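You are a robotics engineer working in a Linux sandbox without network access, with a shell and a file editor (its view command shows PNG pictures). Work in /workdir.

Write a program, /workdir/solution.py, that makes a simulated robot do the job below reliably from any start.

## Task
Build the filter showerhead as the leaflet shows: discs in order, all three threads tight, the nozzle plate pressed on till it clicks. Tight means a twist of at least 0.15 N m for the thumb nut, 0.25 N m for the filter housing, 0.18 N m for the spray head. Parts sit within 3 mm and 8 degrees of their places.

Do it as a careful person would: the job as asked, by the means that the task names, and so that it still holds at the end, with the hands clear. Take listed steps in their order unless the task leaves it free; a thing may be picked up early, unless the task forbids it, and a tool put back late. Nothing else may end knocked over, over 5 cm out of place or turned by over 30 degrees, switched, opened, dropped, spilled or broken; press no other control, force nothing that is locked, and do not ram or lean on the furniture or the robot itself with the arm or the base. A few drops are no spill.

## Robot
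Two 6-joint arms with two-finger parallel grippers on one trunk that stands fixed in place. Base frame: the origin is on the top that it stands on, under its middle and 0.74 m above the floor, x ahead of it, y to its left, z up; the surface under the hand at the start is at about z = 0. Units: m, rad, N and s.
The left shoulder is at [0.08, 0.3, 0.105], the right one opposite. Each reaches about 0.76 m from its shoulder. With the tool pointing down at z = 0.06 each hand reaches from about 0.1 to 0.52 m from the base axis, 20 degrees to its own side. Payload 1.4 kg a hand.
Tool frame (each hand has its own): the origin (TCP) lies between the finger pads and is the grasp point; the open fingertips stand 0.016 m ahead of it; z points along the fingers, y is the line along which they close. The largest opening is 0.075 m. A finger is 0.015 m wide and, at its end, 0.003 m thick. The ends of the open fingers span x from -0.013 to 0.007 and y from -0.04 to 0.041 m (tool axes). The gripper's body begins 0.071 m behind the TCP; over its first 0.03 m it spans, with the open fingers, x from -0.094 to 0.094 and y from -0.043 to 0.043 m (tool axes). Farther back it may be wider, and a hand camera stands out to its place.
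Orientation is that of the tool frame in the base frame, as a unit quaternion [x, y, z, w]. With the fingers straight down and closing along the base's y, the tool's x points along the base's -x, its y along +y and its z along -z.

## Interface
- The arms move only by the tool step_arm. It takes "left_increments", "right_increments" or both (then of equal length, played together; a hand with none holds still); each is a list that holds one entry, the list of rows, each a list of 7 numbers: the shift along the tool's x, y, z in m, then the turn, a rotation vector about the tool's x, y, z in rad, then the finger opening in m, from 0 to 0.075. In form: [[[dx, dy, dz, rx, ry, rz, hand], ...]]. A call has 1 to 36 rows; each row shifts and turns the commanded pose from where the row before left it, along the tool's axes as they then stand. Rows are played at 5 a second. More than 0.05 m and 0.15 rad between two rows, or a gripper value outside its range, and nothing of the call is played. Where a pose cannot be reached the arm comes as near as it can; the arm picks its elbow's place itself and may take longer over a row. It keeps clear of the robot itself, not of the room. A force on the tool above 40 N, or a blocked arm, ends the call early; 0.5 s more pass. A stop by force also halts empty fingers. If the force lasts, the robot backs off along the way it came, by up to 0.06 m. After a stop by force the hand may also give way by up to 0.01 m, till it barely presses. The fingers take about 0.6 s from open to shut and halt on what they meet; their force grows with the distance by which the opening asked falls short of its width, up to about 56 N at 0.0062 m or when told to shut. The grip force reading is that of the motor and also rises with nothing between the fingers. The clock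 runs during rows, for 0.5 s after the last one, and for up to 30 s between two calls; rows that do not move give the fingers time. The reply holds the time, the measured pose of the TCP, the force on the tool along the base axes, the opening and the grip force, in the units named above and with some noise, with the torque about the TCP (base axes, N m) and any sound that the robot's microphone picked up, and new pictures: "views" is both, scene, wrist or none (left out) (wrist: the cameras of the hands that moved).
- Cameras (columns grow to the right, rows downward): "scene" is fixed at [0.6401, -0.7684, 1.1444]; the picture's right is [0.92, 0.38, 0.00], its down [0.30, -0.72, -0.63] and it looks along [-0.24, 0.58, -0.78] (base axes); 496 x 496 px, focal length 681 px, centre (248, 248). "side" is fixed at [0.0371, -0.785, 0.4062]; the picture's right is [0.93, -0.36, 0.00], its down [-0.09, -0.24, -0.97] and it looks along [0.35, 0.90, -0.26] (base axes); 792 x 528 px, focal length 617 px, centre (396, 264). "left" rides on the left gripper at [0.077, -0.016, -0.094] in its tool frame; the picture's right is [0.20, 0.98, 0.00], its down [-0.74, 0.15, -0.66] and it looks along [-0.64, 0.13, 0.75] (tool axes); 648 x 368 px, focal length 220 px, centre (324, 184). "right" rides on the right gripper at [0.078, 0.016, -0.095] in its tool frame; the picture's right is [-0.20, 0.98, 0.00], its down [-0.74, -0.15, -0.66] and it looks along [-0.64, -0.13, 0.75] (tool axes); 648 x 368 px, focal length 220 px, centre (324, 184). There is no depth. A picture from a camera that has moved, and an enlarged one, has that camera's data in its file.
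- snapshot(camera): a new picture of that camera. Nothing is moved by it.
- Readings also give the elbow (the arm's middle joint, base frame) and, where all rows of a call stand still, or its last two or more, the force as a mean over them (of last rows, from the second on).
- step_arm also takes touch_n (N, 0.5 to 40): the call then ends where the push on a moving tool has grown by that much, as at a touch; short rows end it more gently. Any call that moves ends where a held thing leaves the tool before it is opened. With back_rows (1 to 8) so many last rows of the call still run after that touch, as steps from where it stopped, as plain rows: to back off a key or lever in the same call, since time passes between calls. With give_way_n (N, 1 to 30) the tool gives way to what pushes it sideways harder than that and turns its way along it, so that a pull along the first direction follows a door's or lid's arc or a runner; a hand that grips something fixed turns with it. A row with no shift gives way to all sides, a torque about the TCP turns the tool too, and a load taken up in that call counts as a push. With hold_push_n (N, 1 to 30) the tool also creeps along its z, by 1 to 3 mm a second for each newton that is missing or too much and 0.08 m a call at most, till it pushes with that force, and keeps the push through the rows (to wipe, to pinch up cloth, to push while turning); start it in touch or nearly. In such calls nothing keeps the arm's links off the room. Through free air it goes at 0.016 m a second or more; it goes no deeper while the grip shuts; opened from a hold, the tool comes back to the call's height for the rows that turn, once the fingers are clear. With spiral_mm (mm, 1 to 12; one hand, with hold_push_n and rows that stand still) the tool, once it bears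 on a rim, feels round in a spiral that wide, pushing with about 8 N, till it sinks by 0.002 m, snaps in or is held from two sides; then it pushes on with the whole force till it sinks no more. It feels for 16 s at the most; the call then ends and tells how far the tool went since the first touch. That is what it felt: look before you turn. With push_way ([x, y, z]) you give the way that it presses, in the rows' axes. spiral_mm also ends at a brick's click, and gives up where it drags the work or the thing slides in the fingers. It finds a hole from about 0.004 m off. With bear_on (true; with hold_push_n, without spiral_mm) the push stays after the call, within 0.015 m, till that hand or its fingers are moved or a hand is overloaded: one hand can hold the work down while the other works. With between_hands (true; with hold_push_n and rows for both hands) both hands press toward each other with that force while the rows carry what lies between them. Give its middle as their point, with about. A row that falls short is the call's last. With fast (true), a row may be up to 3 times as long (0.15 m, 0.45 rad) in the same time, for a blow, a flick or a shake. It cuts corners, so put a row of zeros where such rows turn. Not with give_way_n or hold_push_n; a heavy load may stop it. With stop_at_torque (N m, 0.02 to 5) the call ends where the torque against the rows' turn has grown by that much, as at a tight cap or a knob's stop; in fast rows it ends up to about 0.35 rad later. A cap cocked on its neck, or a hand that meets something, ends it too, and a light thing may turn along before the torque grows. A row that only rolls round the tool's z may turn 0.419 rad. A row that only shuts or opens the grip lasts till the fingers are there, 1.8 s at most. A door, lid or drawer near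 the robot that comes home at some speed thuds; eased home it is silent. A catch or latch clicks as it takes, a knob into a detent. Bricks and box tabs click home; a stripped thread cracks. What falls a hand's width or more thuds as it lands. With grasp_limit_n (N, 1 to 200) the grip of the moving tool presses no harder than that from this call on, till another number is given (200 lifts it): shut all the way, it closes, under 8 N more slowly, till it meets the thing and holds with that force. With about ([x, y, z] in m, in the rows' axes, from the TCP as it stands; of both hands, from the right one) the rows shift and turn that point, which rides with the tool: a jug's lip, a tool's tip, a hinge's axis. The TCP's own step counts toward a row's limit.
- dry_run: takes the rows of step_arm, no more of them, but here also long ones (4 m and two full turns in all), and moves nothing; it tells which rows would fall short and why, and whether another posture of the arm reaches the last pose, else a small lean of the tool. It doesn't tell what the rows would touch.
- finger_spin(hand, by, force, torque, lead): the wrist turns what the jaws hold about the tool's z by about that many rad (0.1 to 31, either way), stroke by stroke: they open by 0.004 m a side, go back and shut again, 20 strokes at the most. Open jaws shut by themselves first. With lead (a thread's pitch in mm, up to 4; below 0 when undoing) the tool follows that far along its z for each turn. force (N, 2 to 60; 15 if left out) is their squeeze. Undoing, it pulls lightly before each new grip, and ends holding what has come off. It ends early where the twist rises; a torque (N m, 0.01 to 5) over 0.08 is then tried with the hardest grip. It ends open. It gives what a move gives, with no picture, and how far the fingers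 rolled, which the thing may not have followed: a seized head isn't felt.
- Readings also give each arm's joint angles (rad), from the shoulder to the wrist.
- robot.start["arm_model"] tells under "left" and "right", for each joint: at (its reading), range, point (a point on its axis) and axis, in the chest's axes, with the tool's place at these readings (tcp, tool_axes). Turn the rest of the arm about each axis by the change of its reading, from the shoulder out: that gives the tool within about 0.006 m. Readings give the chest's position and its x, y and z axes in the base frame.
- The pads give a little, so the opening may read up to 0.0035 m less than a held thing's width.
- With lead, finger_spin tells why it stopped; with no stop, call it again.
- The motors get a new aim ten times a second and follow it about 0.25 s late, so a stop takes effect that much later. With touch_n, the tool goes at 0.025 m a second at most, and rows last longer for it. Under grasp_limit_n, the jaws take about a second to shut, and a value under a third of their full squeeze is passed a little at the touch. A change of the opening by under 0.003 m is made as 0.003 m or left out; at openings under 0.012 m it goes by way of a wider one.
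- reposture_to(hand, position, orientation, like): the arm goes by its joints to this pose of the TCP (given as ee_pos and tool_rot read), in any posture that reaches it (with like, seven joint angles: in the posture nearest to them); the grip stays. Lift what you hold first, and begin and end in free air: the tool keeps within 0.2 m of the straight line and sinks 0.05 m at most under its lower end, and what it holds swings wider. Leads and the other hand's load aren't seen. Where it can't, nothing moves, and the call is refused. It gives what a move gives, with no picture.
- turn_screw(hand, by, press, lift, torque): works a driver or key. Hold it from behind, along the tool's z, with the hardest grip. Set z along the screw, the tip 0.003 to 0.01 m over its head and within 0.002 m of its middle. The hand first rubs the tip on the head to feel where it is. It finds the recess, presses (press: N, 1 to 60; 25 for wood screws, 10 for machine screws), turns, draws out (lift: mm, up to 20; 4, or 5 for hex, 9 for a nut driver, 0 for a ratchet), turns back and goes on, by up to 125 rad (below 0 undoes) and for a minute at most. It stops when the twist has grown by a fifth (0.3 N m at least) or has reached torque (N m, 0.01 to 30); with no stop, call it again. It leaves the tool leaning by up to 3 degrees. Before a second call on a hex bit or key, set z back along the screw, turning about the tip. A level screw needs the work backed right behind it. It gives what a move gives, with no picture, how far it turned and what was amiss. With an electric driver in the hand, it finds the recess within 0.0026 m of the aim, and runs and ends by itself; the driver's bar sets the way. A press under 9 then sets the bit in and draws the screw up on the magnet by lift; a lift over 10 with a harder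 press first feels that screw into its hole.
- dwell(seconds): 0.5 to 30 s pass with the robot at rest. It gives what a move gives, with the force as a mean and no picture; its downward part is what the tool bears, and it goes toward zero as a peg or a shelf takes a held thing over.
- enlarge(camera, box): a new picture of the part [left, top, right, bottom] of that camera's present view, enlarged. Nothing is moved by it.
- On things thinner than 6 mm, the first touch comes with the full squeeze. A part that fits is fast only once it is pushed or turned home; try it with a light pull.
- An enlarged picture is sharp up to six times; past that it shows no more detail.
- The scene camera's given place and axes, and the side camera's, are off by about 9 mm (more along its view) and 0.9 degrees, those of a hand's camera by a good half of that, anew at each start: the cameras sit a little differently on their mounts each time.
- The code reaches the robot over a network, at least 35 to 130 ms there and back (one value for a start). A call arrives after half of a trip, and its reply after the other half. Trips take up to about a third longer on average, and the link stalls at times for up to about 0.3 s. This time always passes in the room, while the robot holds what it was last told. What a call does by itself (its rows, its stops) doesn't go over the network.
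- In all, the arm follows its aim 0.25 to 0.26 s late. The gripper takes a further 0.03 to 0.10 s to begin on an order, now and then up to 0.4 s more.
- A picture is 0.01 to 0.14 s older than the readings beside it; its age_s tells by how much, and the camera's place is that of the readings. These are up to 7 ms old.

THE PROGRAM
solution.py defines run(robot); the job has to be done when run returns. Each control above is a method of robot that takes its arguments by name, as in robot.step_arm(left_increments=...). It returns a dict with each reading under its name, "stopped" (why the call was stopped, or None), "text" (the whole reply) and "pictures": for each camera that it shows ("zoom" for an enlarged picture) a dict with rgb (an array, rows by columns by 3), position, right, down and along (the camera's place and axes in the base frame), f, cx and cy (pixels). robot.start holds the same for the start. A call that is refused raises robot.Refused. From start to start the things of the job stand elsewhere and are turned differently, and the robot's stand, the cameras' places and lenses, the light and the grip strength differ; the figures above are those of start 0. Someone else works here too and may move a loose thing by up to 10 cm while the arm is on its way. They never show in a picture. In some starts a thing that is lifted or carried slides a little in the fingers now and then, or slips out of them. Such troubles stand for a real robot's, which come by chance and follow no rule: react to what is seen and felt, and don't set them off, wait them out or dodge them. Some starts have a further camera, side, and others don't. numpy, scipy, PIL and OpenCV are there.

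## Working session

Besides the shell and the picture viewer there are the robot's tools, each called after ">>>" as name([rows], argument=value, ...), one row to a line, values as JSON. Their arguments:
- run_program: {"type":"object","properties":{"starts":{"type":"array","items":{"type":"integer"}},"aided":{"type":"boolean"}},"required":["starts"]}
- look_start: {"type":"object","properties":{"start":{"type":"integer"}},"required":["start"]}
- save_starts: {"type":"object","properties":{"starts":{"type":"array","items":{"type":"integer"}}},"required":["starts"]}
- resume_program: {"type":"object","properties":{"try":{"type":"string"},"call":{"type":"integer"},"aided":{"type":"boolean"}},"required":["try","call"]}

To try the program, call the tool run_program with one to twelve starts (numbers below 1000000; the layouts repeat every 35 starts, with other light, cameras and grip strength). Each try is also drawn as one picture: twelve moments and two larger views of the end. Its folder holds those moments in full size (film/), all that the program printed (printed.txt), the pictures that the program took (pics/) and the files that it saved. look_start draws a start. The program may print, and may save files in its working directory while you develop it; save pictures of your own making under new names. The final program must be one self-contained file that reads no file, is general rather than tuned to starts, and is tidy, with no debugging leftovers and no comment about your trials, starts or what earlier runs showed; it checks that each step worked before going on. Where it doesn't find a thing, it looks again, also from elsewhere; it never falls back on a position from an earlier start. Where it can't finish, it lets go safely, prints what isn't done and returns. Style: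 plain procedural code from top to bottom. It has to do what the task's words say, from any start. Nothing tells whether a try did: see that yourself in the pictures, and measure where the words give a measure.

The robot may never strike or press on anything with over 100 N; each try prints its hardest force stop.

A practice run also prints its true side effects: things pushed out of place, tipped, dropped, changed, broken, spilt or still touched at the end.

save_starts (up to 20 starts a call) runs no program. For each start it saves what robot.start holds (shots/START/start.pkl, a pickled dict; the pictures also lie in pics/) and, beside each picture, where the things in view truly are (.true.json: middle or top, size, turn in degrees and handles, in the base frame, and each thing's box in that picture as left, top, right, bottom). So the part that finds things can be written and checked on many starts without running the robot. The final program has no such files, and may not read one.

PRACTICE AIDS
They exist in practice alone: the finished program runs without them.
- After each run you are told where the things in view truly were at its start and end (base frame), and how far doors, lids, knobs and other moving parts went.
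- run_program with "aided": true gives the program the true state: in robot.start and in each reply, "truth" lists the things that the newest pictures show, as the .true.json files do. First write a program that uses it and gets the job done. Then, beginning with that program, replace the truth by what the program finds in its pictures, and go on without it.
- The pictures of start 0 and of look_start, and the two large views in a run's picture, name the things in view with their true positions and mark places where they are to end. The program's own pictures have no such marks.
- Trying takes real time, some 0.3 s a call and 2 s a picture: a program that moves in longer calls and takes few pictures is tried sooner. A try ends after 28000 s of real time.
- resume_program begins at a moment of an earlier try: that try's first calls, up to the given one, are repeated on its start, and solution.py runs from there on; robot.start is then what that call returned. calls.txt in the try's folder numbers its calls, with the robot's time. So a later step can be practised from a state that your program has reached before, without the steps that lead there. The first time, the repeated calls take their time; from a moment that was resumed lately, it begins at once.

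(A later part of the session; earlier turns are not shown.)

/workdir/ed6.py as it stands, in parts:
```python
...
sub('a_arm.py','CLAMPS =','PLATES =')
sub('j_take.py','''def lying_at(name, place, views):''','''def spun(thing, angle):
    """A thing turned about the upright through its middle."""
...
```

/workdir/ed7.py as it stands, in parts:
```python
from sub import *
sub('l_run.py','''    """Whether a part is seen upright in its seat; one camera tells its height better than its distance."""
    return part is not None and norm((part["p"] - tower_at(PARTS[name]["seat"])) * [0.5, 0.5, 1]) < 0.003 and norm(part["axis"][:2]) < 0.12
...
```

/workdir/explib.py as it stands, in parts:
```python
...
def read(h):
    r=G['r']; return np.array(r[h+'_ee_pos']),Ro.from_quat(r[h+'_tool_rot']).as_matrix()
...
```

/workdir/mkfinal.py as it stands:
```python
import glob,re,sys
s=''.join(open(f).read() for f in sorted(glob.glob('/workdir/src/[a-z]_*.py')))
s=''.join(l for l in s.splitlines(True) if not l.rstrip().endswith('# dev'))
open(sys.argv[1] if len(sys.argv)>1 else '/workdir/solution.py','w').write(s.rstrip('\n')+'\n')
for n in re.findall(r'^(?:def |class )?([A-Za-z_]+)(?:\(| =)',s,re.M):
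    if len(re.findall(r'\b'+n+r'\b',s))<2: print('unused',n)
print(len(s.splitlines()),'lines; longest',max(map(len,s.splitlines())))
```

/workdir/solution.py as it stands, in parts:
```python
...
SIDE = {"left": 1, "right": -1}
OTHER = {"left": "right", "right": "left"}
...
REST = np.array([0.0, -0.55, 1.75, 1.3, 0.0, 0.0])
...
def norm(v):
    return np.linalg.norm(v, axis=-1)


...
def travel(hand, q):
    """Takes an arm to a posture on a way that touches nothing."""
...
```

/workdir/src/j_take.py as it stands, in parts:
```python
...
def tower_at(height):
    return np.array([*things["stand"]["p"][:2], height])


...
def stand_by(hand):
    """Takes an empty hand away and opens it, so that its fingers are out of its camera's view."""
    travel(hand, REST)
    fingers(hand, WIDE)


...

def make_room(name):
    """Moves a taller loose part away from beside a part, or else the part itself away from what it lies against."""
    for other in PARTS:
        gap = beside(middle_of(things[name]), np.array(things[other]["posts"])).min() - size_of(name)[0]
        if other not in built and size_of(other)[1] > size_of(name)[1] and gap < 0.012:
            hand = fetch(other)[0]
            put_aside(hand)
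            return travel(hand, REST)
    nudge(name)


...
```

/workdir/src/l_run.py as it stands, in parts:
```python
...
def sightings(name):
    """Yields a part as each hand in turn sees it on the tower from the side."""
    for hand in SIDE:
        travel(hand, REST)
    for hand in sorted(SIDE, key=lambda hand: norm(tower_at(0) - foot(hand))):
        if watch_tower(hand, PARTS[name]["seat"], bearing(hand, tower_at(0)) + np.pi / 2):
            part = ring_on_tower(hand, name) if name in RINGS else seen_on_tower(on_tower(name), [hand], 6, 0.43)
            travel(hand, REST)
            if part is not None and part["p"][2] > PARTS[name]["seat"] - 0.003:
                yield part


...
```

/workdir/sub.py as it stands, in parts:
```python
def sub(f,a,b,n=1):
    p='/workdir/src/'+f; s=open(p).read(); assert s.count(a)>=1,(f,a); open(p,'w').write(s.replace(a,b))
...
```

View /workdir/runs/109_start1333/film.png

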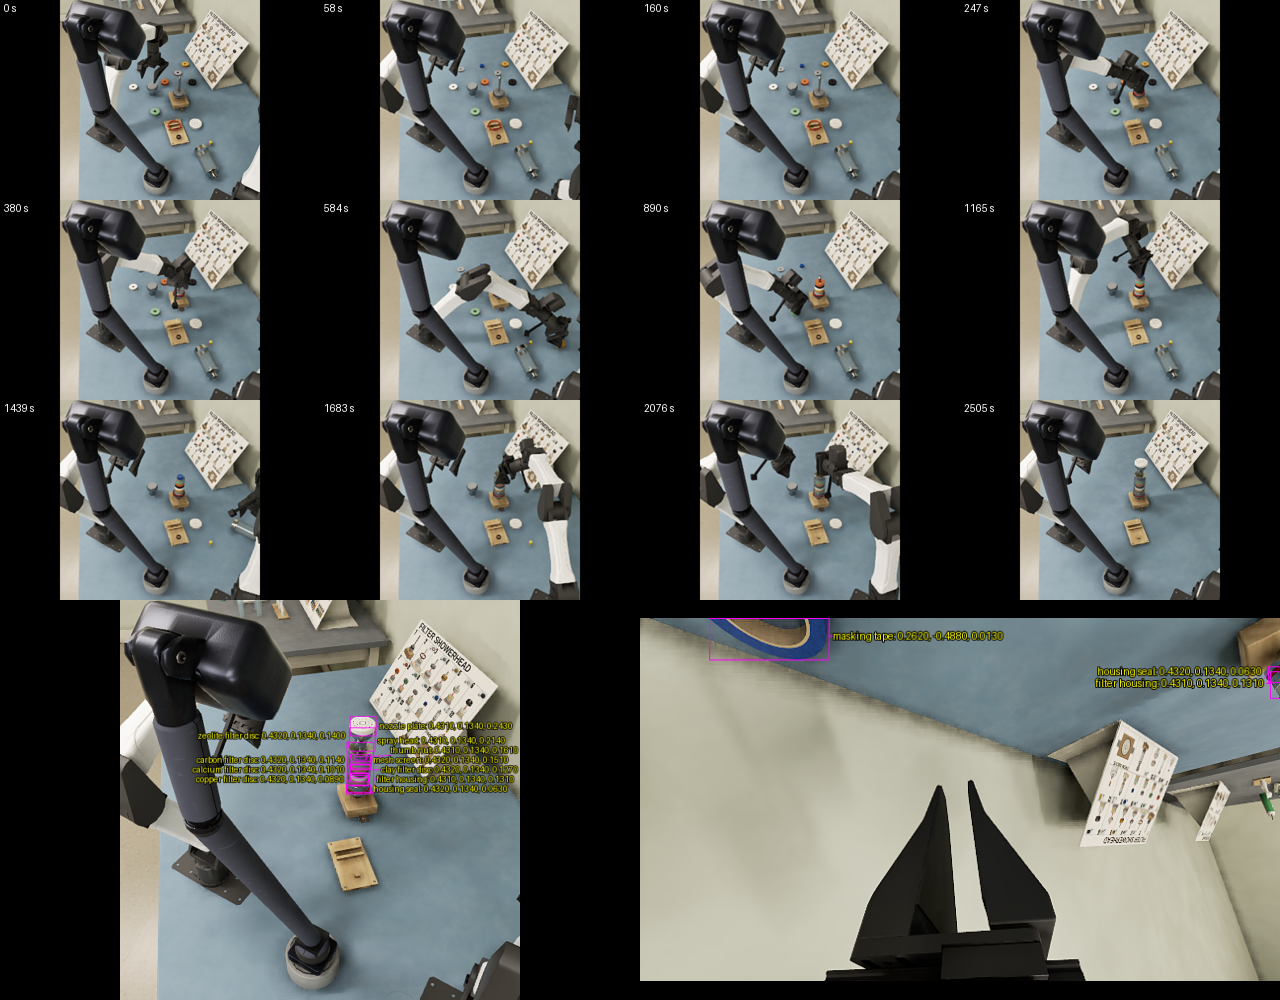

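```bash
cd /workdir && grep -n -B3 -A3 "take(name, hand, tilt, heading, (0.38" src/j_take.py | cut -c1-150; python - <<'E'
import sys,re; sys.path.insert(0,'.')
from sub import sub,between
sub('j_take.py','''            make_room(name)
            continue
        travel(OTHER[hand], REST)''','''            make_room(name)
            continue
        stand_by(OTHER[hand])''')
sub('l_run.py','''    for hand in SIDE:
        travel(hand, REST)
    for hand in sorted(SIDE, key=lambda hand: norm(tower_at(0) - foot''','''    for hand in SIDE:
        stand_by(hand)
    for hand in sorted(SIDE, key=lambda hand: norm(tower_at(0) - foot''')
E
python mkfinal.py && python -c "import solution" && grep -n "stand_by" solution.py; diff final_v1.py solution.py | head -60
```

```text
509-            continue
510-        travel(OTHER[hand], REST)
511-        say("  take", np.degrees([tilt, heading]).round(), np.round(things[name]["p"] * 1000), np.round(things[name]["axis"], 2))  # dev
512:        take(name, hand, tilt, heading, (0.38 if name == "housing" else 0.44) - min(0.06 * count, 0.14))
513-        if not len(load[hand]):
514-            tried.append((name, heading))
515-        elif laid:
2235 lines; longest 142
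1524:def stand_by(hand):
1773:        stand_by(OTHER[hand])
2139:        stand_by(hand)
212a213
>     state["clicked"] |= "snap" in reply["text"].partition("heard:")[2].partition("\n")[0]
519c520
<     state.update(robot=robot, reply=robot.start, mount={}, lens={}, mast=MAST)
---
>     state.update(robot=robot, reply=robot.start, mount={}, lens={}, mast=MAST, clicked=False)
1522a1524,1529
> def stand_by(hand):
>     """Takes an empty hand away and opens it, so that its fingers are out of its camera's view."""
>     travel(hand, REST)
>     fingers(hand, WIDE)
> 
> 
1766c1773
<         travel(OTHER[hand], REST)
---
>         stand_by(OTHER[hand])
1871a1879
>     state["clicked"] = False
1914,1916c1922,1924
<     """Pushes down toward a posture ever harder, up to a force or a snap, and eases off; tells whether a snap was heard."""
<     heard, push = False, 0
<     while push < force and not heard:
---
>     """Pushes down toward a posture ever harder, up to a force or a click, and eases off."""
>     push = 0
>     while push < force and not state["clicked"]:
1918,1919c1926,1927
<             return "heard:" in state["reply"]["text"]
<         heard, push = "heard:" in state["reply"]["text"], push + 3
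---
>             return
>         push += 3
1921d1928
<     return heard
2042c2049
<     """Presses on the middle of the plate with the shut fingertips; tells whether it clicked."""
---
>     """Presses on the middle of the plate with the shut fingertips; tells whether it has clicked since it was fetched."""
2046c2053
<     clicked = bear_down(hand, joints(hand), 36)
---
>     bear_down(hand, joints(hand), 36)
2048c2055
<     return clicked
---
>     return state["clicked"]
2129,2130c2136,2137
< def look_on_tower(name):
<     """The part as a look at the tower from the side shows it, or None."""
---
> def sightings(name):
>     """Yields a part as each hand in turn sees it on the tower from the side."""
2132c2139
<         travel(hand, REST)
---
>         stand_by(hand)
2138,2139c2145
<                 return part
<     return None
```

```bash
cd /workdir && cp solution.py final_v2.py
```

```text
(no output)
```

>>> run_program(starts=[1365,1366,1375,1383,1389,1394])

```text
start 1365: the program crashed; ended at 65 s after 36 calls; force stops 0; side effects: none; picture: runs/110_start1365/film.png
truly, at the start (base frame, m): housing seal middle [0.332, -0.222, 0.019], turned -85.0 degrees; mesh screen middle [0.548, -0.107, 0.004], turned 136.0 degrees; copper filter disc middle [0.422, 0.104, 0.007], turned -140.0 degrees; calcium filter disc middle [0.309, 0.22, 0.007], turned 124.0 degrees; carbon filter disc middle [0.504, 0.269, 0.007], turned 155.0 degrees; clay filter disc middle [0.542, 0.103, 0.007], turned 165.0 degrees; zeolite filter disc middle [0.411, 0.199, 0.007], turned 30.0 degrees; mesh screen middle [0.247, 0.054, 0.004], turned -2.0 degrees; flow limiter middle [0.33, -0.131, 0.01], turned 85.0 degrees; rubber washer middle [0.34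, -0.28, 0.02], turned -90.0 degrees; thumb nut middle [0.33, 0.102, 0.007], turned -65.0 degrees; filter housing middle [0.605, -0.172, 0.029], turned 79.0 degrees; spray head middle [0.299, -0.025, 0.031], turned 76.0 degrees; nozzle plate middle [0.427, -0.155, 0.007], turned -76.0 degrees; leaflet middle [0.715, 0.176, 0.133], turned -90.0 degrees
truly, at the end (base frame, m): housing seal middle [0.332, -0.222, 0.019], turned -85.0 degrees; mesh screen middle [0.548, -0.107, 0.004], turned 136.0 degrees; copper filter disc middle [0.422, 0.104, 0.007], turned -140.0 degrees; calcium filter disc middle [0.309, 0.22, 0.007], turned 124.0 degrees; carbon filter disc middle [0.504, 0.269, 0.007], turned 155.0 degrees; clay filter disc middle [0.542, 0.103, 0.007], turned 165.0 degrees; zeolite filter disc middle [0.411, 0.199, 0.007], turned 30.0 degrees; mesh screen middle [0.247, 0.054, 0.004], turned -2.0 degrees; flow limiter middle [0.33, -0.131, 0.01], turned 85.0 degrees; rubber washer middle [0.34, -0.28, 0.02], turned -90.0 degrees; thumb nut middle [0.33, 0.102, 0.007], turned -65.0 degrees; filter housing middle [0.605, -0.172, 0.029], turned 79.0 degrees; spray head middle [0.299, -0.025, 0.031], turned 76.0 degrees; nozzle plate middle [0.427, -0.155, 0.007], turned -76.0 degrees
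Traceback (most recent call last):
  File "solution.py", line 2228, in run
    survey()
    ~~~~~~^^
  File "solution.py", line 1265, in survey
    return look_over(swing)
  File "solution.py", line 1243, in look_over
    identify(wide)
    ~~~~~~~~^^^^^^
  File "solution.py", line 1166, in identify
    note(spot("leaflet", views, TABLE, 0.85))
         ~~~~^^^^^^^^^^^^^^^^^^^^^^^^^^^^^^^
  File "solution.py", line 1121, in spot
    found = sightings(name, views, middle, reach, obstacles(*things) if name in ("seal", "washer") else obstacles(name, "seal", "washer"))
TypeError: sightings() takes 1 positional argument but 5 were given

start 1366: the program crashed; ended at 65 s after 36 calls; force stops 0; side effects: none; picture: runs/110_start1366/film.png
truly, at the start (base frame, m): housing seal middle [0.24, -0.215, 0.02], turned -90.0 degrees; mesh screen middle [0.389, 0.05, 0.004], turned -146.0 degrees; copper filter disc middle [0.333, 0.194, 0.007], turned 17.0 degrees; calcium filter disc middle [0.428, 0.343, 0.007], turned 17.0 degrees; carbon filter disc middle [0.412, 0.167, 0.007], turned -112.0 degrees; clay filter disc middle [0.108, 0.07, 0.007], turned -76.0 degrees; zeolite filter disc middle [0.227, 0.227, 0.007], turned 176.0 degrees; mesh screen middle [0.449, -0.111, 0.004], turned 86.0 degrees; flow limiter middle [0.319, -0.216, 0.01], turned 46.0 degrees; rubber washer middle [0.24, -0.28, 0.02], turned -90.0 degrees; thumb nut middle [0.397, 0.246, 0.007], turned -84.0 degrees; filter housing middle [0.462, -0.464, 0.029], turned -77.0 degrees; spray head middle [0.443, -0.269, 0.031], turned 107.0 degrees; nozzle plate middle [0.15, -0.078, 0.007], turned -151.0 degrees; leaflet middle [0.589, 0.225, 0.133], turned -91.0 degrees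; masking tape middle [0.63, -0.61, 0.013], turned -95.0 degrees
truly, at the end (base frame, m): housing seal middle [0.24, -0.215, 0.02], turned -90.0 degrees; mesh screen middle [0.389, 0.05, 0.004], turned -146.0 degrees; copper filter disc middle [0.333, 0.194, 0.007], turned 17.0 degrees; calcium filter disc middle [0.428, 0.343, 0.007], turned 17.0 degrees; carbon filter disc middle [0.412, 0.167, 0.007], turned -112.0 degrees; clay filter disc middle [0.108, 0.07, 0.007], turned -76.0 degrees; zeolite filter disc middle [0.227, 0.227, 0.007], turned 176.0 degrees; mesh screen middle [0.449, -0.111, 0.004], turned 86.0 degrees; flow limiter middle [0.319, -0.216, 0.01], turned 46.0 degrees; rubber washer middle [0.24, -0.28, 0.02], turned -90.0 degrees; thumb nut middle [0.397, 0.246, 0.007], turned -84.0 degrees; filter housing middle [0.462, -0.464, 0.029], turned -77.0 degrees; spray head middle [0.443, -0.269, 0.031], turned 107.0 degrees; nozzle plate middle [0.15, -0.078, 0.007], turned -151.0 degrees; leaflet middle [0.589, 0.225, 0.133], turned -91.0 degrees
Traceback (most recent call last):
  File "solution.py", line 2228, in run
    survey()
    ~~~~~~^^
  File "solution.py", line 1265, in survey
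    return look_over(swing)
  File "solution.py", line 1243, in look_over
    identify(wide)
    ~~~~~~~~^^^^^^
  File "solution.py", line 1166, in identify
    note(spot("leaflet", views, TABLE, 0.85))
         ~~~~^^^^^^^^^^^^^^^^^^^^^^^^^^^^^^^
  File "solution.py", line 1121, in spot
    found = sightings(name, views, middle, reach, obstacles(*things) if name in ("seal", "washer") else obstacles(name, "seal", "washer"))
TypeError: sightings() takes 1 positional argument but 5 were given

start 1375: the program crashed; ended at 64 s after 36 calls; force stops 0; side effects: none; picture: runs/110_start1375/film.png
truly, at the start (base frame, m): housing seal middle [0.124, -0.004, 0.02], turned -135.0 degrees; mesh screen middle [0.393, 0.046, 0.004], turned -169.0 degrees; copper filter disc middle [0.545, 0.311, 0.007], turned -61.0 degrees; calcium filter disc middle [0.381, 0.14, 0.007], turned 137.0 degrees; carbon filter disc middle [0.311, 0.348, 0.007], turned -86.0 degrees; clay filter disc middle [0.276, 0.18, 0.007], turned 57.0 degrees; zeolite filter disc middle [0.245, 0.305, 0.007], turned 122.0 degrees; mesh screen middle [0.629, 0.184, 0.004], turned -158.0 degrees; flow limiter middle [0.183, 0.203, 0.01], turned -71.0 degrees; rubber washer middle [0.078, -0.049, 0.02], turned -135.0 degrees; thumb nut middle [0.437, 0.165, 0.007], turned -60.0 degrees; filter housing middle [0.298, -0.256, 0.029], turned 57.0 degrees; spray head middle [0.297, -0.091, 0.031], turned -119.0 degrees; nozzle plate middle [0.112, 0.153, 0.007], turned 135.0 degrees; leaflet middle [0.669, 0.012, 0.133], turned -135.0 degrees; masking tape middle [0.12, -0.559, 0.013], turned -140.0 degrees
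truly, at the end (base frame, m): housing seal middle [0.124, -0.004, 0.02], turned -135.0 degrees; mesh screen middle [0.393, 0.046, 0.004], turned -169.0 degrees; copper filter disc middle [0.545, 0.311, 0.007], turned -61.0 degrees; calcium filter disc middle [0.381, 0.14, 0.007], turned 137.0 degrees; carbon filter disc middle [0.311, 0.348, 0.007], turned -86.0 degrees; clay filter disc middle [0.276, 0.18, 0.007], turned 57.0 degrees; zeolite filter disc middle [0.245, 0.305, 0.007], turned 122.0 degrees; mesh screen middle [0.629, 0.184, 0.004], turned -158.0 degrees; flow limiter middle [0.183, 0.203, 0.01], turned -71.0 degrees; rubber washer middle [0.078, -0.049, 0.02], turned -135.0 degrees; thumb nut middle [0.437, 0.165, 0.007], turned -60.0 degrees; filter housing middle [0.298, -0.256, 0.029], turned 57.0 degrees; spray head middle [0.297, -0.091, 0.031], turned -119.0 degrees; nozzle plate middle [0.112, 0.153, 0.007], turned 135.0 degrees; masking tape middle [0.12, -0.559, 0.013], turned -140.0 degrees
Traceback (most recent call last):
  File "solution.py", line 2228, in run
    survey()
    ~~~~~~^^
  File "solution.py", line 1265, in survey
    return look_over(swing)
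  File "solution.py", line 1243, in look_over
    identify(wide)
    ~~~~~~~~^^^^^^
  File "solution.py", line 1166, in identify
    note(spot("leaflet", views, TABLE, 0.85))
         ~~~~^^^^^^^^^^^^^^^^^^^^^^^^^^^^^^^
  File "solution.py", line 1121, in spot
    found = sightings(name, views, middle, reach, obstacles(*things) if name in ("seal", "washer") else obstacles(name, "seal", "washer"))
TypeError: sightings() takes 1 positional argument but 5 were given

start 1383: the program crashed; ended at 67 s after 36 calls; force stops 0; side effects: none; picture: runs/110_start1383/film.png
truly, at the start (base frame, m): housing seal middle [0.29, -0.165, 0.02], turned -90.0 degrees; mesh screen middle [0.38, 0.14, 0.004], turned -166.0 degrees; copper filter disc middle [0.224, 0.035, 0.007], turned 179.0 degrees; calcium filter disc middle [0.196, -0.084, 0.007], turned 155.0 degrees; carbon filter disc middle [0.482, 0.091, 0.007], turned 171.0 degrees; clay filter disc middle [0.27, 0.108, 0.007], turned -79.0 degrees; zeolite filter disc middle [0.302, 0.348, 0.007], turned 15.0 degrees; mesh screen middle [0.425, 0.316, 0.004], turned 113.0 degrees; rubber washer middle [0.297, -0.229, 0.016], turned -90.0 degrees; thumb nut middle [0.48, 0.018, 0.007], turned 45.0 degrees; filter housing middle [0.462, -0.161, 0.029], turned -3.0 degrees; spray head middle [0.425, -0.316, 0.031], turned -28.0 degrees; nozzle plate middle [0.186, -0.174, 0.007], turned -84.0 degrees; leaflet middle [0.646, 0.197, 0.133], turned -87.0 degrees; masking tape middle [0.68, -0.56, 0.013], turned -95.0 degrees
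truly, at the end (base frame, m): housing seal middle [0.29, -0.165, 0.02], turned -90.0 degrees; mesh screen middle [0.38, 0.14, 0.004], turned -166.0 degrees; copper filter disc middle [0.224, 0.035, 0.007], turned 179.0 degrees; calcium filter disc middle [0.196, -0.084, 0.007], turned 155.0 degrees; carbon filter disc middle [0.482, 0.091, 0.007], turned 171.0 degrees; clay filter disc middle [0.27, 0.108, 0.007], turned -79.0 degrees; zeolite filter disc middle [0.302, 0.348, 0.007], turned 15.0 degrees; mesh screen middle [0.425, 0.316, 0.004], turned 113.0 degrees; flow limiter middle [0.293, -0.343, 0.01], turned -7.0 degrees; rubber washer middle [0.297, -0.229, 0.016], turned -90.0 degrees; thumb nut middle [0.48, 0.018, 0.007], turned 45.0 degrees; filter housing middle [0.462, -0.161, 0.029], turned -3.0 degrees; spray head middle [0.425, -0.316, 0.031], turned -28.0 degrees; nozzle plate middle [0.186, -0.174, 0.007], turned -84.0 degrees; leaflet middle [0.646, 0.197, 0.133], turned -87.0 degrees
Traceback (most recent call last):
  File "solution.py", line 2228, in run
    survey()
    ~~~~~~^^
  File "solution.py", line 1265, in survey
    return look_over(swing)
  File "solution.py", line 1243, in look_over
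    identify(wide)
    ~~~~~~~~^^^^^^
  File "solution.py", line 1166, in identify
    note(spot("leaflet", views, TABLE, 0.85))
         ~~~~^^^^^^^^^^^^^^^^^^^^^^^^^^^^^^^
  File "solution.py", line 1121, in spot
    found = sightings(name, views, middle, reach, obstacles(*things) if name in ("seal", "washer") else obstacles(name, "seal", "washer"))
TypeError: sightings() takes 1 positional argument but 5 were given

start 1389: the program crashed; ended at 64 s after 36 calls; force stops 0; side effects: none; picture: runs/110_start1389/film.png
truly, at the start (base frame, m): housing seal middle [0.19, 0.035, 0.02], turned -90.0 degrees; mesh screen middle [0.28, 0.528, 0.004], turned -72.0 degrees; copper filter disc middle [0.232, 0.347, 0.007], turned 153.0 degrees; calcium filter disc middle [0.25, 0.453, 0.007], turned 5.0 degrees; carbon filter disc middle [0.008, 0.486, 0.007], turned 44.0 degrees; clay filter disc middle [0.158, 0.595, 0.007], turned -16.0 degrees; zeolite filter disc middle [0.328, 0.227, 0.007], turned -65.0 degrees; mesh screen middle [0.114, 0.177, 0.004], turned -13.0 degrees; flow limiter middle [0.357, 0.045, 0.01], turned 87.0 degrees; rubber washer middle [0.182, -0.03, 0.016], turned -87.0 degrees; thumb nut middle [0.318, 0.392, 0.007], turned 164.0 degrees; filter housing middle [0.283, -0.132, 0.029], turned -109.0 degrees; spray head middle [0.319, 0.099, 0.031], turned 1.0 degrees; nozzle plate middle [0.417, 0.061, 0.007], turned -165.0 degrees; leaflet middle [0.503, 0.363, 0.133], turned -88.0 degrees; masking tape middle [0.58, -0.36, 0.013], turned -95.0 degrees
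truly, at the end (base frame, m): housing seal middle [0.19, 0.035, 0.02], turned -90.0 degrees; mesh screen middle [0.28, 0.528, 0.004], turned -72.0 degrees; copper filter disc middle [0.232, 0.347, 0.007], turned 153.0 degrees; calcium filter disc middle [0.25, 0.453, 0.007], turned 5.0 degrees; carbon filter disc middle [0.008, 0.486, 0.007], turned 44.0 degrees; clay filter disc middle [0.158, 0.595, 0.007], turned -16.0 degrees; zeolite filter disc middle [0.328, 0.227, 0.007], turned -65.0 degrees; mesh screen middle [0.114, 0.177, 0.004], turned -13.0 degrees; flow limiter middle [0.357, 0.045, 0.01], turned 87.0 degrees; rubber washer middle [0.182, -0.03, 0.016], turned -87.0 degrees; thumb nut middle [0.318, 0.392, 0.007], turned 164.0 degrees; filter housing middle [0.283, -0.132, 0.029], turned -109.0 degrees; spray head middle [0.319, 0.099, 0.031], turned 1.0 degrees; nozzle plate middle [0.417, 0.061, 0.007], turned -165.0 degrees; leaflet middle [0.503, 0.363, 0.133], turned -88.0 degrees; masking tape middle [0.58, -0.36, 0.013], turned -95.0 degrees
Traceback (most recent call last):
  File "solution.py", line 2228, in run
    survey()
    ~~~~~~^^
  File "solution.py", line 1265, in survey
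    return look_over(swing)
  File "solution.py", line 1243, in look_over
    identify(wide)
    ~~~~~~~~^^^^^^
  File "solution.py", line 1166, in identify
    note(spot("leaflet", views, TABLE, 0.85))
         ~~~~^^^^^^^^^^^^^^^^^^^^^^^^^^^^^^^
  File "solution.py", line 1121, in spot
    found = sightings(name, views, middle, reach, obstacles(*things) if name in ("seal", "washer") else obstacles(name, "seal", "washer"))
TypeError: sightings() takes 1 positional argument but 5 were given

start 1394: the program crashed; ended at 65 s after 36 calls; force stops 0; side effects: none; picture: runs/110_start1394/film.png
truly, at the start (base frame, m): housing seal middle [0.124, -0.004, 0.02], turned -135.0 degrees; mesh screen middle [0.47, 0.103, 0.004], turned -84.0 degrees; copper filter disc middle [0.309, 0.356, 0.007], turned 57.0 degrees; calcium filter disc middle [0.436, 0.242, 0.007], turned -130.0 degrees; carbon filter disc middle [0.378, 0.032, 0.007], turned 10.0 degrees; clay filter disc middle [0.208, 0.276, 0.007], turned 91.0 degrees; zeolite filter disc middle [0.139, 0.134, 0.007], turned 77.0 degrees; mesh screen middle [0.499, 0.303, 0.004], turned -77.0 degrees; flow limiter middle [0.063, 0.124, 0.01], turned -44.0 degrees; rubber washer middle [0.08, -0.046, 0.016], turned -144.0 degrees; thumb nut middle [0.507, 0.161, 0.007], turned -99.0 degrees; filter housing middle [0.219, -0.041, 0.029], turned -60.0 degrees; spray head middle [0.261, -0.125, 0.031], turned -86.0 degrees; nozzle plate middle [0.008, -0.12, 0.007], turned 11.0 degrees; leaflet middle [0.695, 0.052, 0.133], turned -132.0 degrees
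truly, at the end (base frame, m): housing seal middle [0.124, -0.004, 0.02], turned -135.0 degrees; mesh screen middle [0.47, 0.103, 0.004], turned -84.0 degrees; copper filter disc middle [0.309, 0.356, 0.007], turned 57.0 degrees; calcium filter disc middle [0.436, 0.242, 0.007], turned -130.0 degrees; carbon filter disc middle [0.378, 0.032, 0.007], turned 10.0 degrees; clay filter disc middle [0.208, 0.276, 0.007], turned 91.0 degrees; zeolite filter disc middle [0.139, 0.134, 0.007], turned 77.0 degrees; mesh screen middle [0.499, 0.303, 0.004], turned -77.0 degrees; flow limiter middle [0.063, 0.124, 0.01], turned -44.0 degrees; rubber washer middle [0.08, -0.046, 0.016], turned -144.0 degrees; thumb nut middle [0.507, 0.161, 0.007], turned -99.0 degrees; filter housing middle [0.219, -0.041, 0.029], turned -60.0 degrees; spray head middle [0.261, -0.125, 0.031], turned -86.0 degrees; nozzle plate middle [0.008, -0.12, 0.007], turned 11.0 degrees
Traceback (most recent call last):
  File "solution.py", line 2228, in run
    survey()
    ~~~~~~^^
  File "solution.py", line 1265, in survey
    return look_over(swing)
  File "solution.py", line 1243, in look_over
    identify(wide)
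    ~~~~~~~~^^^^^^
  File "solution.py", line 1166, in identify
    note(spot("leaflet", views, TABLE, 0.85))
         ~~~~^^^^^^^^^^^^^^^^^^^^^^^^^^^^^^^
  File "solution.py", line 1121, in spot
    found = sightings(name, views, middle, reach, obstacles(*things) if name in ("seal", "washer") else obstacles(name, "seal", "washer"))
TypeError: sightings() takes 1 positional argument but 5 were given
```

```bash
cd /workdir && sed -i 's/sightings(name)/looks_on_tower(name)/' src/l_run.py && python mkfinal.py && cat > lint.py <<'E'
import ast,builtins,collections,inspect,symtable,sys
src=open('solution.py').read(); t=ast.parse(src)
names=[n.name for n in t.body if isinstance(n,(ast.FunctionDef,ast.ClassDef))]+[x.id for n in t.body if isinstance(n,ast.Assign) for g in n.targets for x in ast.walk(g) if isinstance(x,ast.Name) and isinstance(x.ctx,ast.Store)]
print('duplicates',[k for k,v in collections.Counter(names).items() if v>1])
import solution as S
def walk(s):
    for y in s.get_symbols():
        if y.is_global() and y.is_referenced() and not hasattr(S,y.get_name()) and not hasattr(builtins,y.get_name()): print('undefined',s.get_name(),y.get_name())
    for c in s.get_children(): walk(c)
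walk(symtable.symtable(src,'s','exec'))
for f in t.body:
    if not isinstance(f,ast.FunctionDef): continue
    local={x.id for x in ast.walk(f) if isinstance(x,ast.Name) and isinstance(x.ctx,ast.Store)}|{a.arg for x in ast.walk(f) if isinstance(x,ast.arguments) for a in x.args}|{x.name for x in ast.walk(f) if isinstance(x,ast.FunctionDef) and x is not f}
    for c in ast.walk(f):
        if isinstance(c,ast.Call) and isinstance(c.func,ast.Name) and inspect.isfunction(getattr(S,c.func.id,None)):
            if c.func.id in local: print('shadowed',f.name,c.func.id,c.lineno); continue
            if any(isinstance(a,ast.Starred) for a in c.args) or any(k.arg is None for k in c.keywords): continue
            try: inspect.signature(getattr(S,c.func.id)).bind(*c.args,**{k.arg:0 for k in c.keywords})
            except TypeError as e: print('arity',f.name,c.func.id,c.lineno,e)
print('checked')
E
python lint.py; grep -n "looks_on_tower\|sightings\|stand_by" solution.py | cut -c1-140; sed -n '/^def looks_on_tower/,/^def empty_hands/p' solution.py; sed -n '/^def bear_down/,/^def ring_by/p' solution.py; cp solution.py final_v2.py
```

```text
2235 lines; longest 142
duplicates []
undefined top z
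undefined top side
undefined top y
undefined top radius
checked
1097:def sightings(name, views, middle, reach, posts):
1121:    found = sightings(name, views, middle, reach, obstacles(*things) if name in ("seal", "washer") else obstacles(name, "seal", "washer
1524:def stand_by(hand):
1773:        stand_by(OTHER[hand])
2136:def looks_on_tower(name):
2139:        stand_by(hand)
2165:    return any(seated(name, part) for part in looks_on_tower(name))
2188:    part = norm((things[name]["p"] - tower_at(0))[:2]) < 0.05 and next(looks_on_tower(name), None)
def looks_on_tower(name):
    """Yields a part as each hand in turn sees it on the tower from the side."""
    for hand in SIDE:
        stand_by(hand)
    for hand in sorted(SIDE, key=lambda hand: norm(tower_at(0) - foot(hand))):
        if watch_tower(hand, PARTS[name]["seat"], bearing(hand, tower_at(0)) + np.pi / 2):
            part = ring_on_tower(hand, name) if name in RINGS else seen_on_tower(on_tower(name), [hand], 6, 0.43)
            travel(hand, REST)
            if part is not None and part["p"][2] > PARTS[name]["seat"] - 0.003:
                yield part


def seated(name, part):
    """Whether a part is seen upright in its seat; one camera tells its height better than its distance."""
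    if part is None:
        return False
    off = (part["p"] - tower_at(PARTS[name]["seat"])) * [0.5, 0.5, 1]
    return norm(off) < (0.004 if name == "housing" else 0.003) and norm(part["axis"][:2]) < 0.12


def drive_home(name, hands):
    """Pushes, screws or presses a part into its seat, as it needs; tells whether it sits there."""
    if name in RINGS:
        return comb(name)
    if name in THREADS or name == "nozzle plate":
        if not (screw if name in THREADS else press)(name):
            return False
    elif seated(name, seen_on_tower(on_tower(name), hands[-1:], 6, 0.43)):
        return True
    return any(seated(name, part) for part in looks_on_tower(name))


def empty_hands():
def bear_down(hand, goal, force):
    """Pushes down toward a posture ever harder, up to a force or a click, and eases off."""
    push = 0
    while push < force and not state["clicked"]:
        if not follow(hand, [goal] * 3, 1, push + np.array([1, 2, 3])):
            return
        push += 3
    follow(hand, [joints(hand)] * (push // 3 + 1), 1, np.arange(push, -1, -3))


def ring_by_colour(view, name):
```

>>> run_program(starts=[1400,1401,1410,1418,1424,1429])

```text
start 1400: the program ran to its end; ended at 2139 s after 1302 calls; force stops 0; side effects: none; picture: runs/111_start1400/film.png
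truly, at the start (base frame, m): housing seal middle [0.332, -0.222, 0.019], turned -85.0 degrees; mesh screen middle [0.548, -0.107, 0.004], turned 136.0 degrees; copper filter disc middle [0.422, 0.104, 0.007], turned -140.0 degrees; calcium filter disc middle [0.309, 0.22, 0.007], turned 124.0 degrees; carbon filter disc middle [0.504, 0.269, 0.007], turned 155.0 degrees; clay filter disc middle [0.542, 0.103, 0.007], turned 165.0 degrees; zeolite filter disc middle [0.411, 0.199, 0.007], turned 30.0 degrees; mesh screen middle [0.247, 0.054, 0.004], turned -2.0 degrees; flow limiter middle [0.33, -0.131, 0.01], turned 85.0 degrees; rubber washer middle [0.34, -0.28, 0.02], turned -90.0 degrees; thumb nut middle [0.33, 0.102, 0.007], turned -65.0 degrees; filter housing middle [0.605, -0.172, 0.029], turned 79.0 degrees; spray head middle [0.299, -0.025, 0.031], turned 76.0 degrees; nozzle plate middle [0.427, -0.155, 0.007], turned -76.0 degrees; leaflet middle [0.715, 0.176, 0.133], turned -90.0 degrees
truly, at the end (base frame, m): housing seal middle [0.409, -0.05, 0.063], turned -51.0 degrees; mesh screen middle [0.411, -0.05, 0.151], turned 151.0 degrees; copper filter disc middle [0.411, -0.05, 0.088], turned -162.0 degrees; calcium filter disc middle [0.41, -0.051, 0.101], turned 90.0 degrees; carbon filter disc middle [0.41, -0.05, 0.114], turned 104.0 degrees; clay filter disc middle [0.41, -0.049, 0.127], turned 136.0 degrees; zeolite filter disc middle [0.411, -0.05, 0.14], turned -7.0 degrees; mesh screen middle [0.41, -0.051, 0.078], turned 2.0 degrees; flow limiter middle [0.41, -0.05, 0.195], turned 94.0 degrees; rubber washer middle [0.41, -0.05, 0.198], turned -139.0 degrees; thumb nut middle [0.41, -0.05, 0.161], turned -42.0 degrees; filter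 housing middle [0.41, -0.05, 0.131], turned -171.0 degrees; spray head middle [0.41, -0.05, 0.214], turned 53.0 degrees; nozzle plate middle [0.41, -0.05, 0.243], turned -124.0 degrees
A mishap: the housing slipped out of the fingers.

start 1401: the program ran to its end; ended at 2527 s after 1444 calls; force stops 0; side effects: none; picture: runs/111_start1401/film.png
truly, at the start (base frame, m): housing seal middle [0.24, -0.215, 0.02], turned -90.0 degrees; mesh screen middle [0.389, 0.05, 0.004], turned -146.0 degrees; copper filter disc middle [0.333, 0.194, 0.007], turned 17.0 degrees; calcium filter disc middle [0.428, 0.343, 0.007], turned 17.0 degrees; carbon filter disc middle [0.412, 0.167, 0.007], turned -112.0 degrees; clay filter disc middle [0.108, 0.07, 0.007], turned -76.0 degrees; zeolite filter disc middle [0.227, 0.227, 0.007], turned 176.0 degrees; mesh screen middle [0.449, -0.111, 0.004], turned 86.0 degrees; flow limiter middle [0.319, -0.216, 0.01], turned 46.0 degrees; rubber washer middle [0.24, -0.28, 0.02], turned -90.0 degrees; thumb nut middle [0.397, 0.246, 0.007], turned -84.0 degrees; filter housing middle [0.462, -0.464, 0.029], turned -77.0 degrees; spray head middle [0.443, -0.269, 0.031], turned 107.0 degrees; nozzle plate middle [0.15, -0.078, 0.007], turned -151.0 degrees; leaflet middle [0.589, 0.225, 0.133], turned -91.0 degrees; masking tape middle [0.63, -0.61, 0.013], turned -95.0 degrees
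truly, at the end (base frame, m): housing seal middle [0.31, -0.05, 0.063], turned -10.0 degrees; mesh screen middle [0.31, -0.05, 0.151], turned -167.0 degrees; copper filter disc middle [0.311, -0.05, 0.089], turned -35.0 degrees; calcium filter disc middle [0.31, -0.051, 0.101], turned -42.0 degrees; carbon filter disc middle [0.31, -0.051, 0.114], turned -156.0 degrees; clay filter disc middle [0.311, -0.05, 0.127], turned 11.0 degrees; zeolite filter disc middle [0.311, -0.05, 0.14], turned 52.0 degrees; mesh screen middle [0.311, -0.05, 0.078], turned 109.0 degrees; flow limiter middle [0.31, -0.05, 0.195], turned 62.0 degrees; thumb nut middle [0.31, -0.05, 0.161], turned -140.0 degrees; filter housing middle [0.31, -0.05, 0.131], turned 154.0 degrees; spray head middle [0.31, -0.05, 0.214], turned 136.0 degrees; nozzle plate middle [0.31, -0.05, 0.243], turned -127.0 degrees; leaflet middle [0.59, 0.225, 0.133], turned -91.0 degrees
A mishap: the housing slipped out of the fingers.
A mishap: the washer slipped out of the fingers.

start 1410: the program ran to its end; ended at 6376 s after 3449 calls; force stops 3, the hardest at 44 N; side effects: none; picture: runs/111_start1410/film.png
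truly, at the start (base frame, m): housing seal middle [0.124, -0.004, 0.02], turned -135.0 degrees; mesh screen middle [0.393, 0.046, 0.004], turned -169.0 degrees; copper filter disc middle [0.545, 0.311, 0.007], turned -61.0 degrees; calcium filter disc middle [0.381, 0.14, 0.007], turned 137.0 degrees; carbon filter disc middle [0.311, 0.348, 0.007], turned -86.0 degrees; clay filter disc middle [0.276, 0.18, 0.007], turned 57.0 degrees; zeolite filter disc middle [0.245, 0.305, 0.007], turned 122.0 degrees; mesh screen middle [0.629, 0.184, 0.004], turned -158.0 degrees; flow limiter middle [0.183, 0.203, 0.01], turned -71.0 degrees; rubber washer middle [0.078, -0.049, 0.02], turned -135.0 degrees; thumb nut middle [0.437, 0.165, 0.007], turned -60.0 degrees; filter housing middle [0.298, -0.256, 0.029], turned 57.0 degrees; spray head middle [0.297, -0.091, 0.031], turned -119.0 degrees; nozzle plate middle [0.112, 0.153, 0.007], turned 135.0 degrees; leaflet middle [0.669, 0.012, 0.133], turned -135.0 degrees
truly, at the end (base frame, m): housing seal middle [0.289, 0.064, 0.063], turned 162.0 degrees; mesh screen middle [0.29, 0.064, 0.078], turned 156.0 degrees; copper filter disc middle [0.29, 0.064, 0.088], turned -151.0 degrees; calcium filter disc middle [0.29, 0.064, 0.101], turned 118.0 degrees; carbon filter disc middle [0.29, 0.063, 0.114], turned -153.0 degrees; clay filter disc middle [0.29, 0.063, 0.127], turned 37.0 degrees; zeolite filter disc middle [0.29, 0.063, 0.14], turned 152.0 degrees; mesh screen middle [0.29, 0.063, 0.151], turned -170.0 degrees; flow limiter middle [0.29, 0.064, 0.195], turned -89.0 degrees; rubber washer middle [0.058, -0.04, 0.011], turned -102.0 degrees; thumb nut middle [0.29, 0.064, 0.161], turned -102.0 degrees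; filter housing middle [0.29, 0.064, 0.131], turned -122.0 degrees; spray head middle [0.38, -0.234, 0.031], turned -126.0 degrees; nozzle plate middle [0.112, 0.153, 0.007], turned 135.0 degrees
A mishap: the washer slipped out of the fingers.
A mishap: the washer could not be picked up.
A mishap: neither hand can take the washer.
A mishap: the washer could not be picked up.
A mishap: the washer could not be picked up.
A mishap: the washer could not be picked up.
A mishap: the washer could not be picked up.
Stopped: the washer could not be fitted. Not done: washer, spray head, nozzle plate.

start 1418: the program ran to its end; ended at 2459 s after 1388 calls; force stops 0; side effects: none; picture: runs/111_start1418/film.png
truly, at the start (base frame, m): housing seal middle [0.29, -0.165, 0.02], turned -90.0 degrees; mesh screen middle [0.38, 0.14, 0.004], turned -166.0 degrees; copper filter disc middle [0.224, 0.035, 0.007], turned 179.0 degrees; calcium filter disc middle [0.196, -0.084, 0.007], turned 155.0 degrees; carbon filter disc middle [0.482, 0.091, 0.007], turned 171.0 degrees; clay filter disc middle [0.27, 0.108, 0.007], turned -79.0 degrees; zeolite filter disc middle [0.302, 0.348, 0.007], turned 15.0 degrees; mesh screen middle [0.425, 0.316, 0.004], turned 113.0 degrees; flow limiter middle [0.293, -0.343, 0.01], turned -7.0 degrees; rubber washer middle [0.297, -0.229, 0.016], turned -90.0 degrees; thumb nut middle [0.48, 0.018, 0.007], turned 45.0 degrees; filter housing middle [0.462, -0.161, 0.029], turned -3.0 degrees; spray head middle [0.425, -0.316, 0.031], turned -28.0 degrees; nozzle plate middle [0.186, -0.174, 0.007], turned -84.0 degrees; leaflet middle [0.646, 0.197, 0.133], turned -87.0 degrees; masking tape middle [0.68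, -0.56, 0.013], turned -95.0 degrees
truly, at the end (base frame, m): housing seal middle [0.359, 0.0, 0.063], turned -42.0 degrees; mesh screen middle [0.361, 0.0, 0.151], turned 165.0 degrees; copper filter disc middle [0.361, 0.0, 0.088], turned -167.0 degrees; calcium filter disc middle [0.361, 0.0, 0.101], turned 140.0 degrees; carbon filter disc middle [0.361, 0.0, 0.114], turned -161.0 degrees; clay filter disc middle [0.361, 0.0, 0.127], turned -81.0 degrees; zeolite filter disc middle [0.36, -0.001, 0.14], turned -46.0 degrees; mesh screen middle [0.36, 0.0, 0.078], turned 67.0 degrees; flow limiter middle [0.36, -0.001, 0.195], turned 17.0 degrees; rubber washer middle [0.359, -0.001, 0.199], turned 87.0 degrees; thumb nut middle [0.36, 0.0, 0.161], turned 12.0 degrees; filter housing middle [0.36, 0.0, 0.131], turned 128.0 degrees; spray head middle [0.124, -0.326, 0.031], turned -116.0 degrees; nozzle plate middle [0.186, -0.174, 0.007], turned -84.0 degrees; leaflet middle [0.646, 0.197, 0.133], turned -87.0 degrees
A mishap: the washer slipped out of the fingers.
A mishap: the washer slipped out of the fingers.
A mishap: the washer slipped out of the fingers.
A mishap: the spray head slipped out of the fingers.
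A mishap: neither hand can take the spray head.
A mishap: no free way for the right arm.
A mishap: no free way for the right arm.
A mishap: neither hand can take the spray head.
A mishap: no free way for the right arm.
A mishap: no free way for the right arm.
Stopped: the spray head could not be fitted. Not done: spray head, nozzle plate.

start 1424: the program ran to its end; ended at 4410 s after 2349 calls; force stops 1, the hardest at 40 N; side effects: none; picture: runs/111_start1424/film.png
truly, at the start (base frame, m): housing seal middle [0.19, 0.035, 0.02], turned -90.0 degrees; mesh screen middle [0.28, 0.528, 0.004], turned -72.0 degrees; copper filter disc middle [0.232, 0.347, 0.007], turned 153.0 degrees; calcium filter disc middle [0.25, 0.453, 0.007], turned 5.0 degrees; carbon filter disc middle [0.008, 0.486, 0.007], turned 44.0 degrees; clay filter disc middle [0.158, 0.595, 0.007], turned -16.0 degrees; zeolite filter disc middle [0.328, 0.227, 0.007], turned -65.0 degrees; mesh screen middle [0.114, 0.177, 0.004], turned -13.0 degrees; flow limiter middle [0.357, 0.045, 0.01], turned 87.0 degrees; rubber washer middle [0.182, -0.03, 0.016], turned -87.0 degrees; thumb nut middle [0.318, 0.392, 0.007], turned 164.0 degrees; filter housing middle [0.283, -0.132, 0.029], turned -109.0 degrees; spray head middle [0.319, 0.099, 0.031], turned 1.0 degrees; nozzle plate middle [0.417, 0.061, 0.007], turned -165.0 degrees; leaflet middle [0.503, 0.363, 0.133], turned -88.0 degrees; masking tape middle [0.58, -0.36, 0.013], turned -95.0 degrees
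truly, at the end (base frame, m): housing seal middle [0.259, 0.2, 0.063], turned -122.0 degrees; mesh screen middle [0.26, 0.2, 0.078], turned -120.0 degrees; copper filter disc middle [0.26, 0.199, 0.088], turned -180.0 degrees; calcium filter disc middle [0.26, 0.199, 0.101], turned -57.0 degrees; carbon filter disc middle [0.261, 0.2, 0.114], turned -141.0 degrees; clay filter disc middle [0.26, 0.199, 0.127], turned -113.0 degrees; zeolite filter disc middle [0.261, 0.2, 0.14], turned 13.0 degrees; mesh screen middle [0.261, 0.2, 0.151], turned 96.0 degrees; flow limiter middle [0.26, 0.2, 0.195], turned 52.0 degrees; rubber washer middle [0.26, 0.199, 0.198], turned 146.0 degrees; thumb nut middle [0.26, 0.2, 0.161], turned 114.0 degrees; filter housing middle [0.26, 0.2, 0.131], turned -171.0 degrees; spray head middle [0.26, 0.2, 0.214], turned 65.0 degrees; nozzle plate middle [0.26, 0.2, 0.243], turned 172.0 degrees; leaflet middle [0.503, 0.363, 0.133], turned -88.0 degrees; masking tape middle [0.58, -0.361, 0.013], turned -96.0 degrees
A mishap: the housing slipped out of the fingers.
A mishap: the housing slipped out of the fingers.
A mishap: the housing could not be picked up.
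A mishap: the housing could not be picked up.
A mishap: the spray head does not go on.

start 1429: the program ran to its end; ended at 2286 s after 1361 calls; force stops 0; side effects: none; picture: runs/111_start1429/film.png
truly, at the start (base frame, m): housing seal middle [0.124, -0.004, 0.02], turned -135.0 degrees; mesh screen middle [0.47, 0.103, 0.004], turned -84.0 degrees; copper filter disc middle [0.309, 0.356, 0.007], turned 57.0 degrees; calcium filter disc middle [0.436, 0.242, 0.007], turned -130.0 degrees; carbon filter disc middle [0.378, 0.032, 0.007], turned 10.0 degrees; clay filter disc middle [0.208, 0.276, 0.007], turned 91.0 degrees; zeolite filter disc middle [0.139, 0.134, 0.007], turned 77.0 degrees; mesh screen middle [0.499, 0.303, 0.004], turned -77.0 degrees; flow limiter middle [0.063, 0.124, 0.01], turned -44.0 degrees; rubber washer middle [0.08, -0.046, 0.016], turned -144.0 degrees; thumb nut middle [0.507, 0.161, 0.007], turned -99.0 degrees; filter housing middle [0.219, -0.041, 0.029], turned -60.0 degrees; spray head middle [0.261, -0.125, 0.031], turned -86.0 degrees; nozzle plate middle [0.008, -0.12, 0.007], turned 11.0 degrees; leaflet middle [0.695, 0.052, 0.133], turned -132.0 degrees; masking tape middle [0.12, -0.559, 0.013], turned -140.0 degrees
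truly, at the end (base frame, m): housing seal middle [0.291, 0.064, 0.063], turned -139.0 degrees; mesh screen middle [0.291, 0.063, 0.078], turned -104.0 degrees; copper filter disc middle [0.29, 0.063, 0.088], turned 3.0 degrees; calcium filter disc middle [0.291, 0.063, 0.101], turned -165.0 degrees; carbon filter disc middle [0.29, 0.064, 0.114], turned 9.0 degrees; clay filter disc middle [0.291, 0.064, 0.127], turned 58.0 degrees; zeolite filter disc middle [0.29, 0.064, 0.14], turned -176.0 degrees; mesh screen middle [0.291, 0.064, 0.151], turned -120.0 degrees; flow limiter middle [0.29, 0.063, 0.195], turned -91.0 degrees; rubber washer middle [0.29, 0.063, 0.199], turned -141.0 degrees; thumb nut middle [0.29, 0.064, 0.161], turned -131.0 degrees; filter housing middle [0.29, 0.064, 0.131], turned -88.0 degrees; spray head middle [0.29, 0.064, 0.214], turned -79.0 degrees; nozzle plate middle [0.29, 0.064, 0.243], turned 143.0 degrees; masking tape middle [0.12, -0.559, 0.013], turned -140.0 degrees
```

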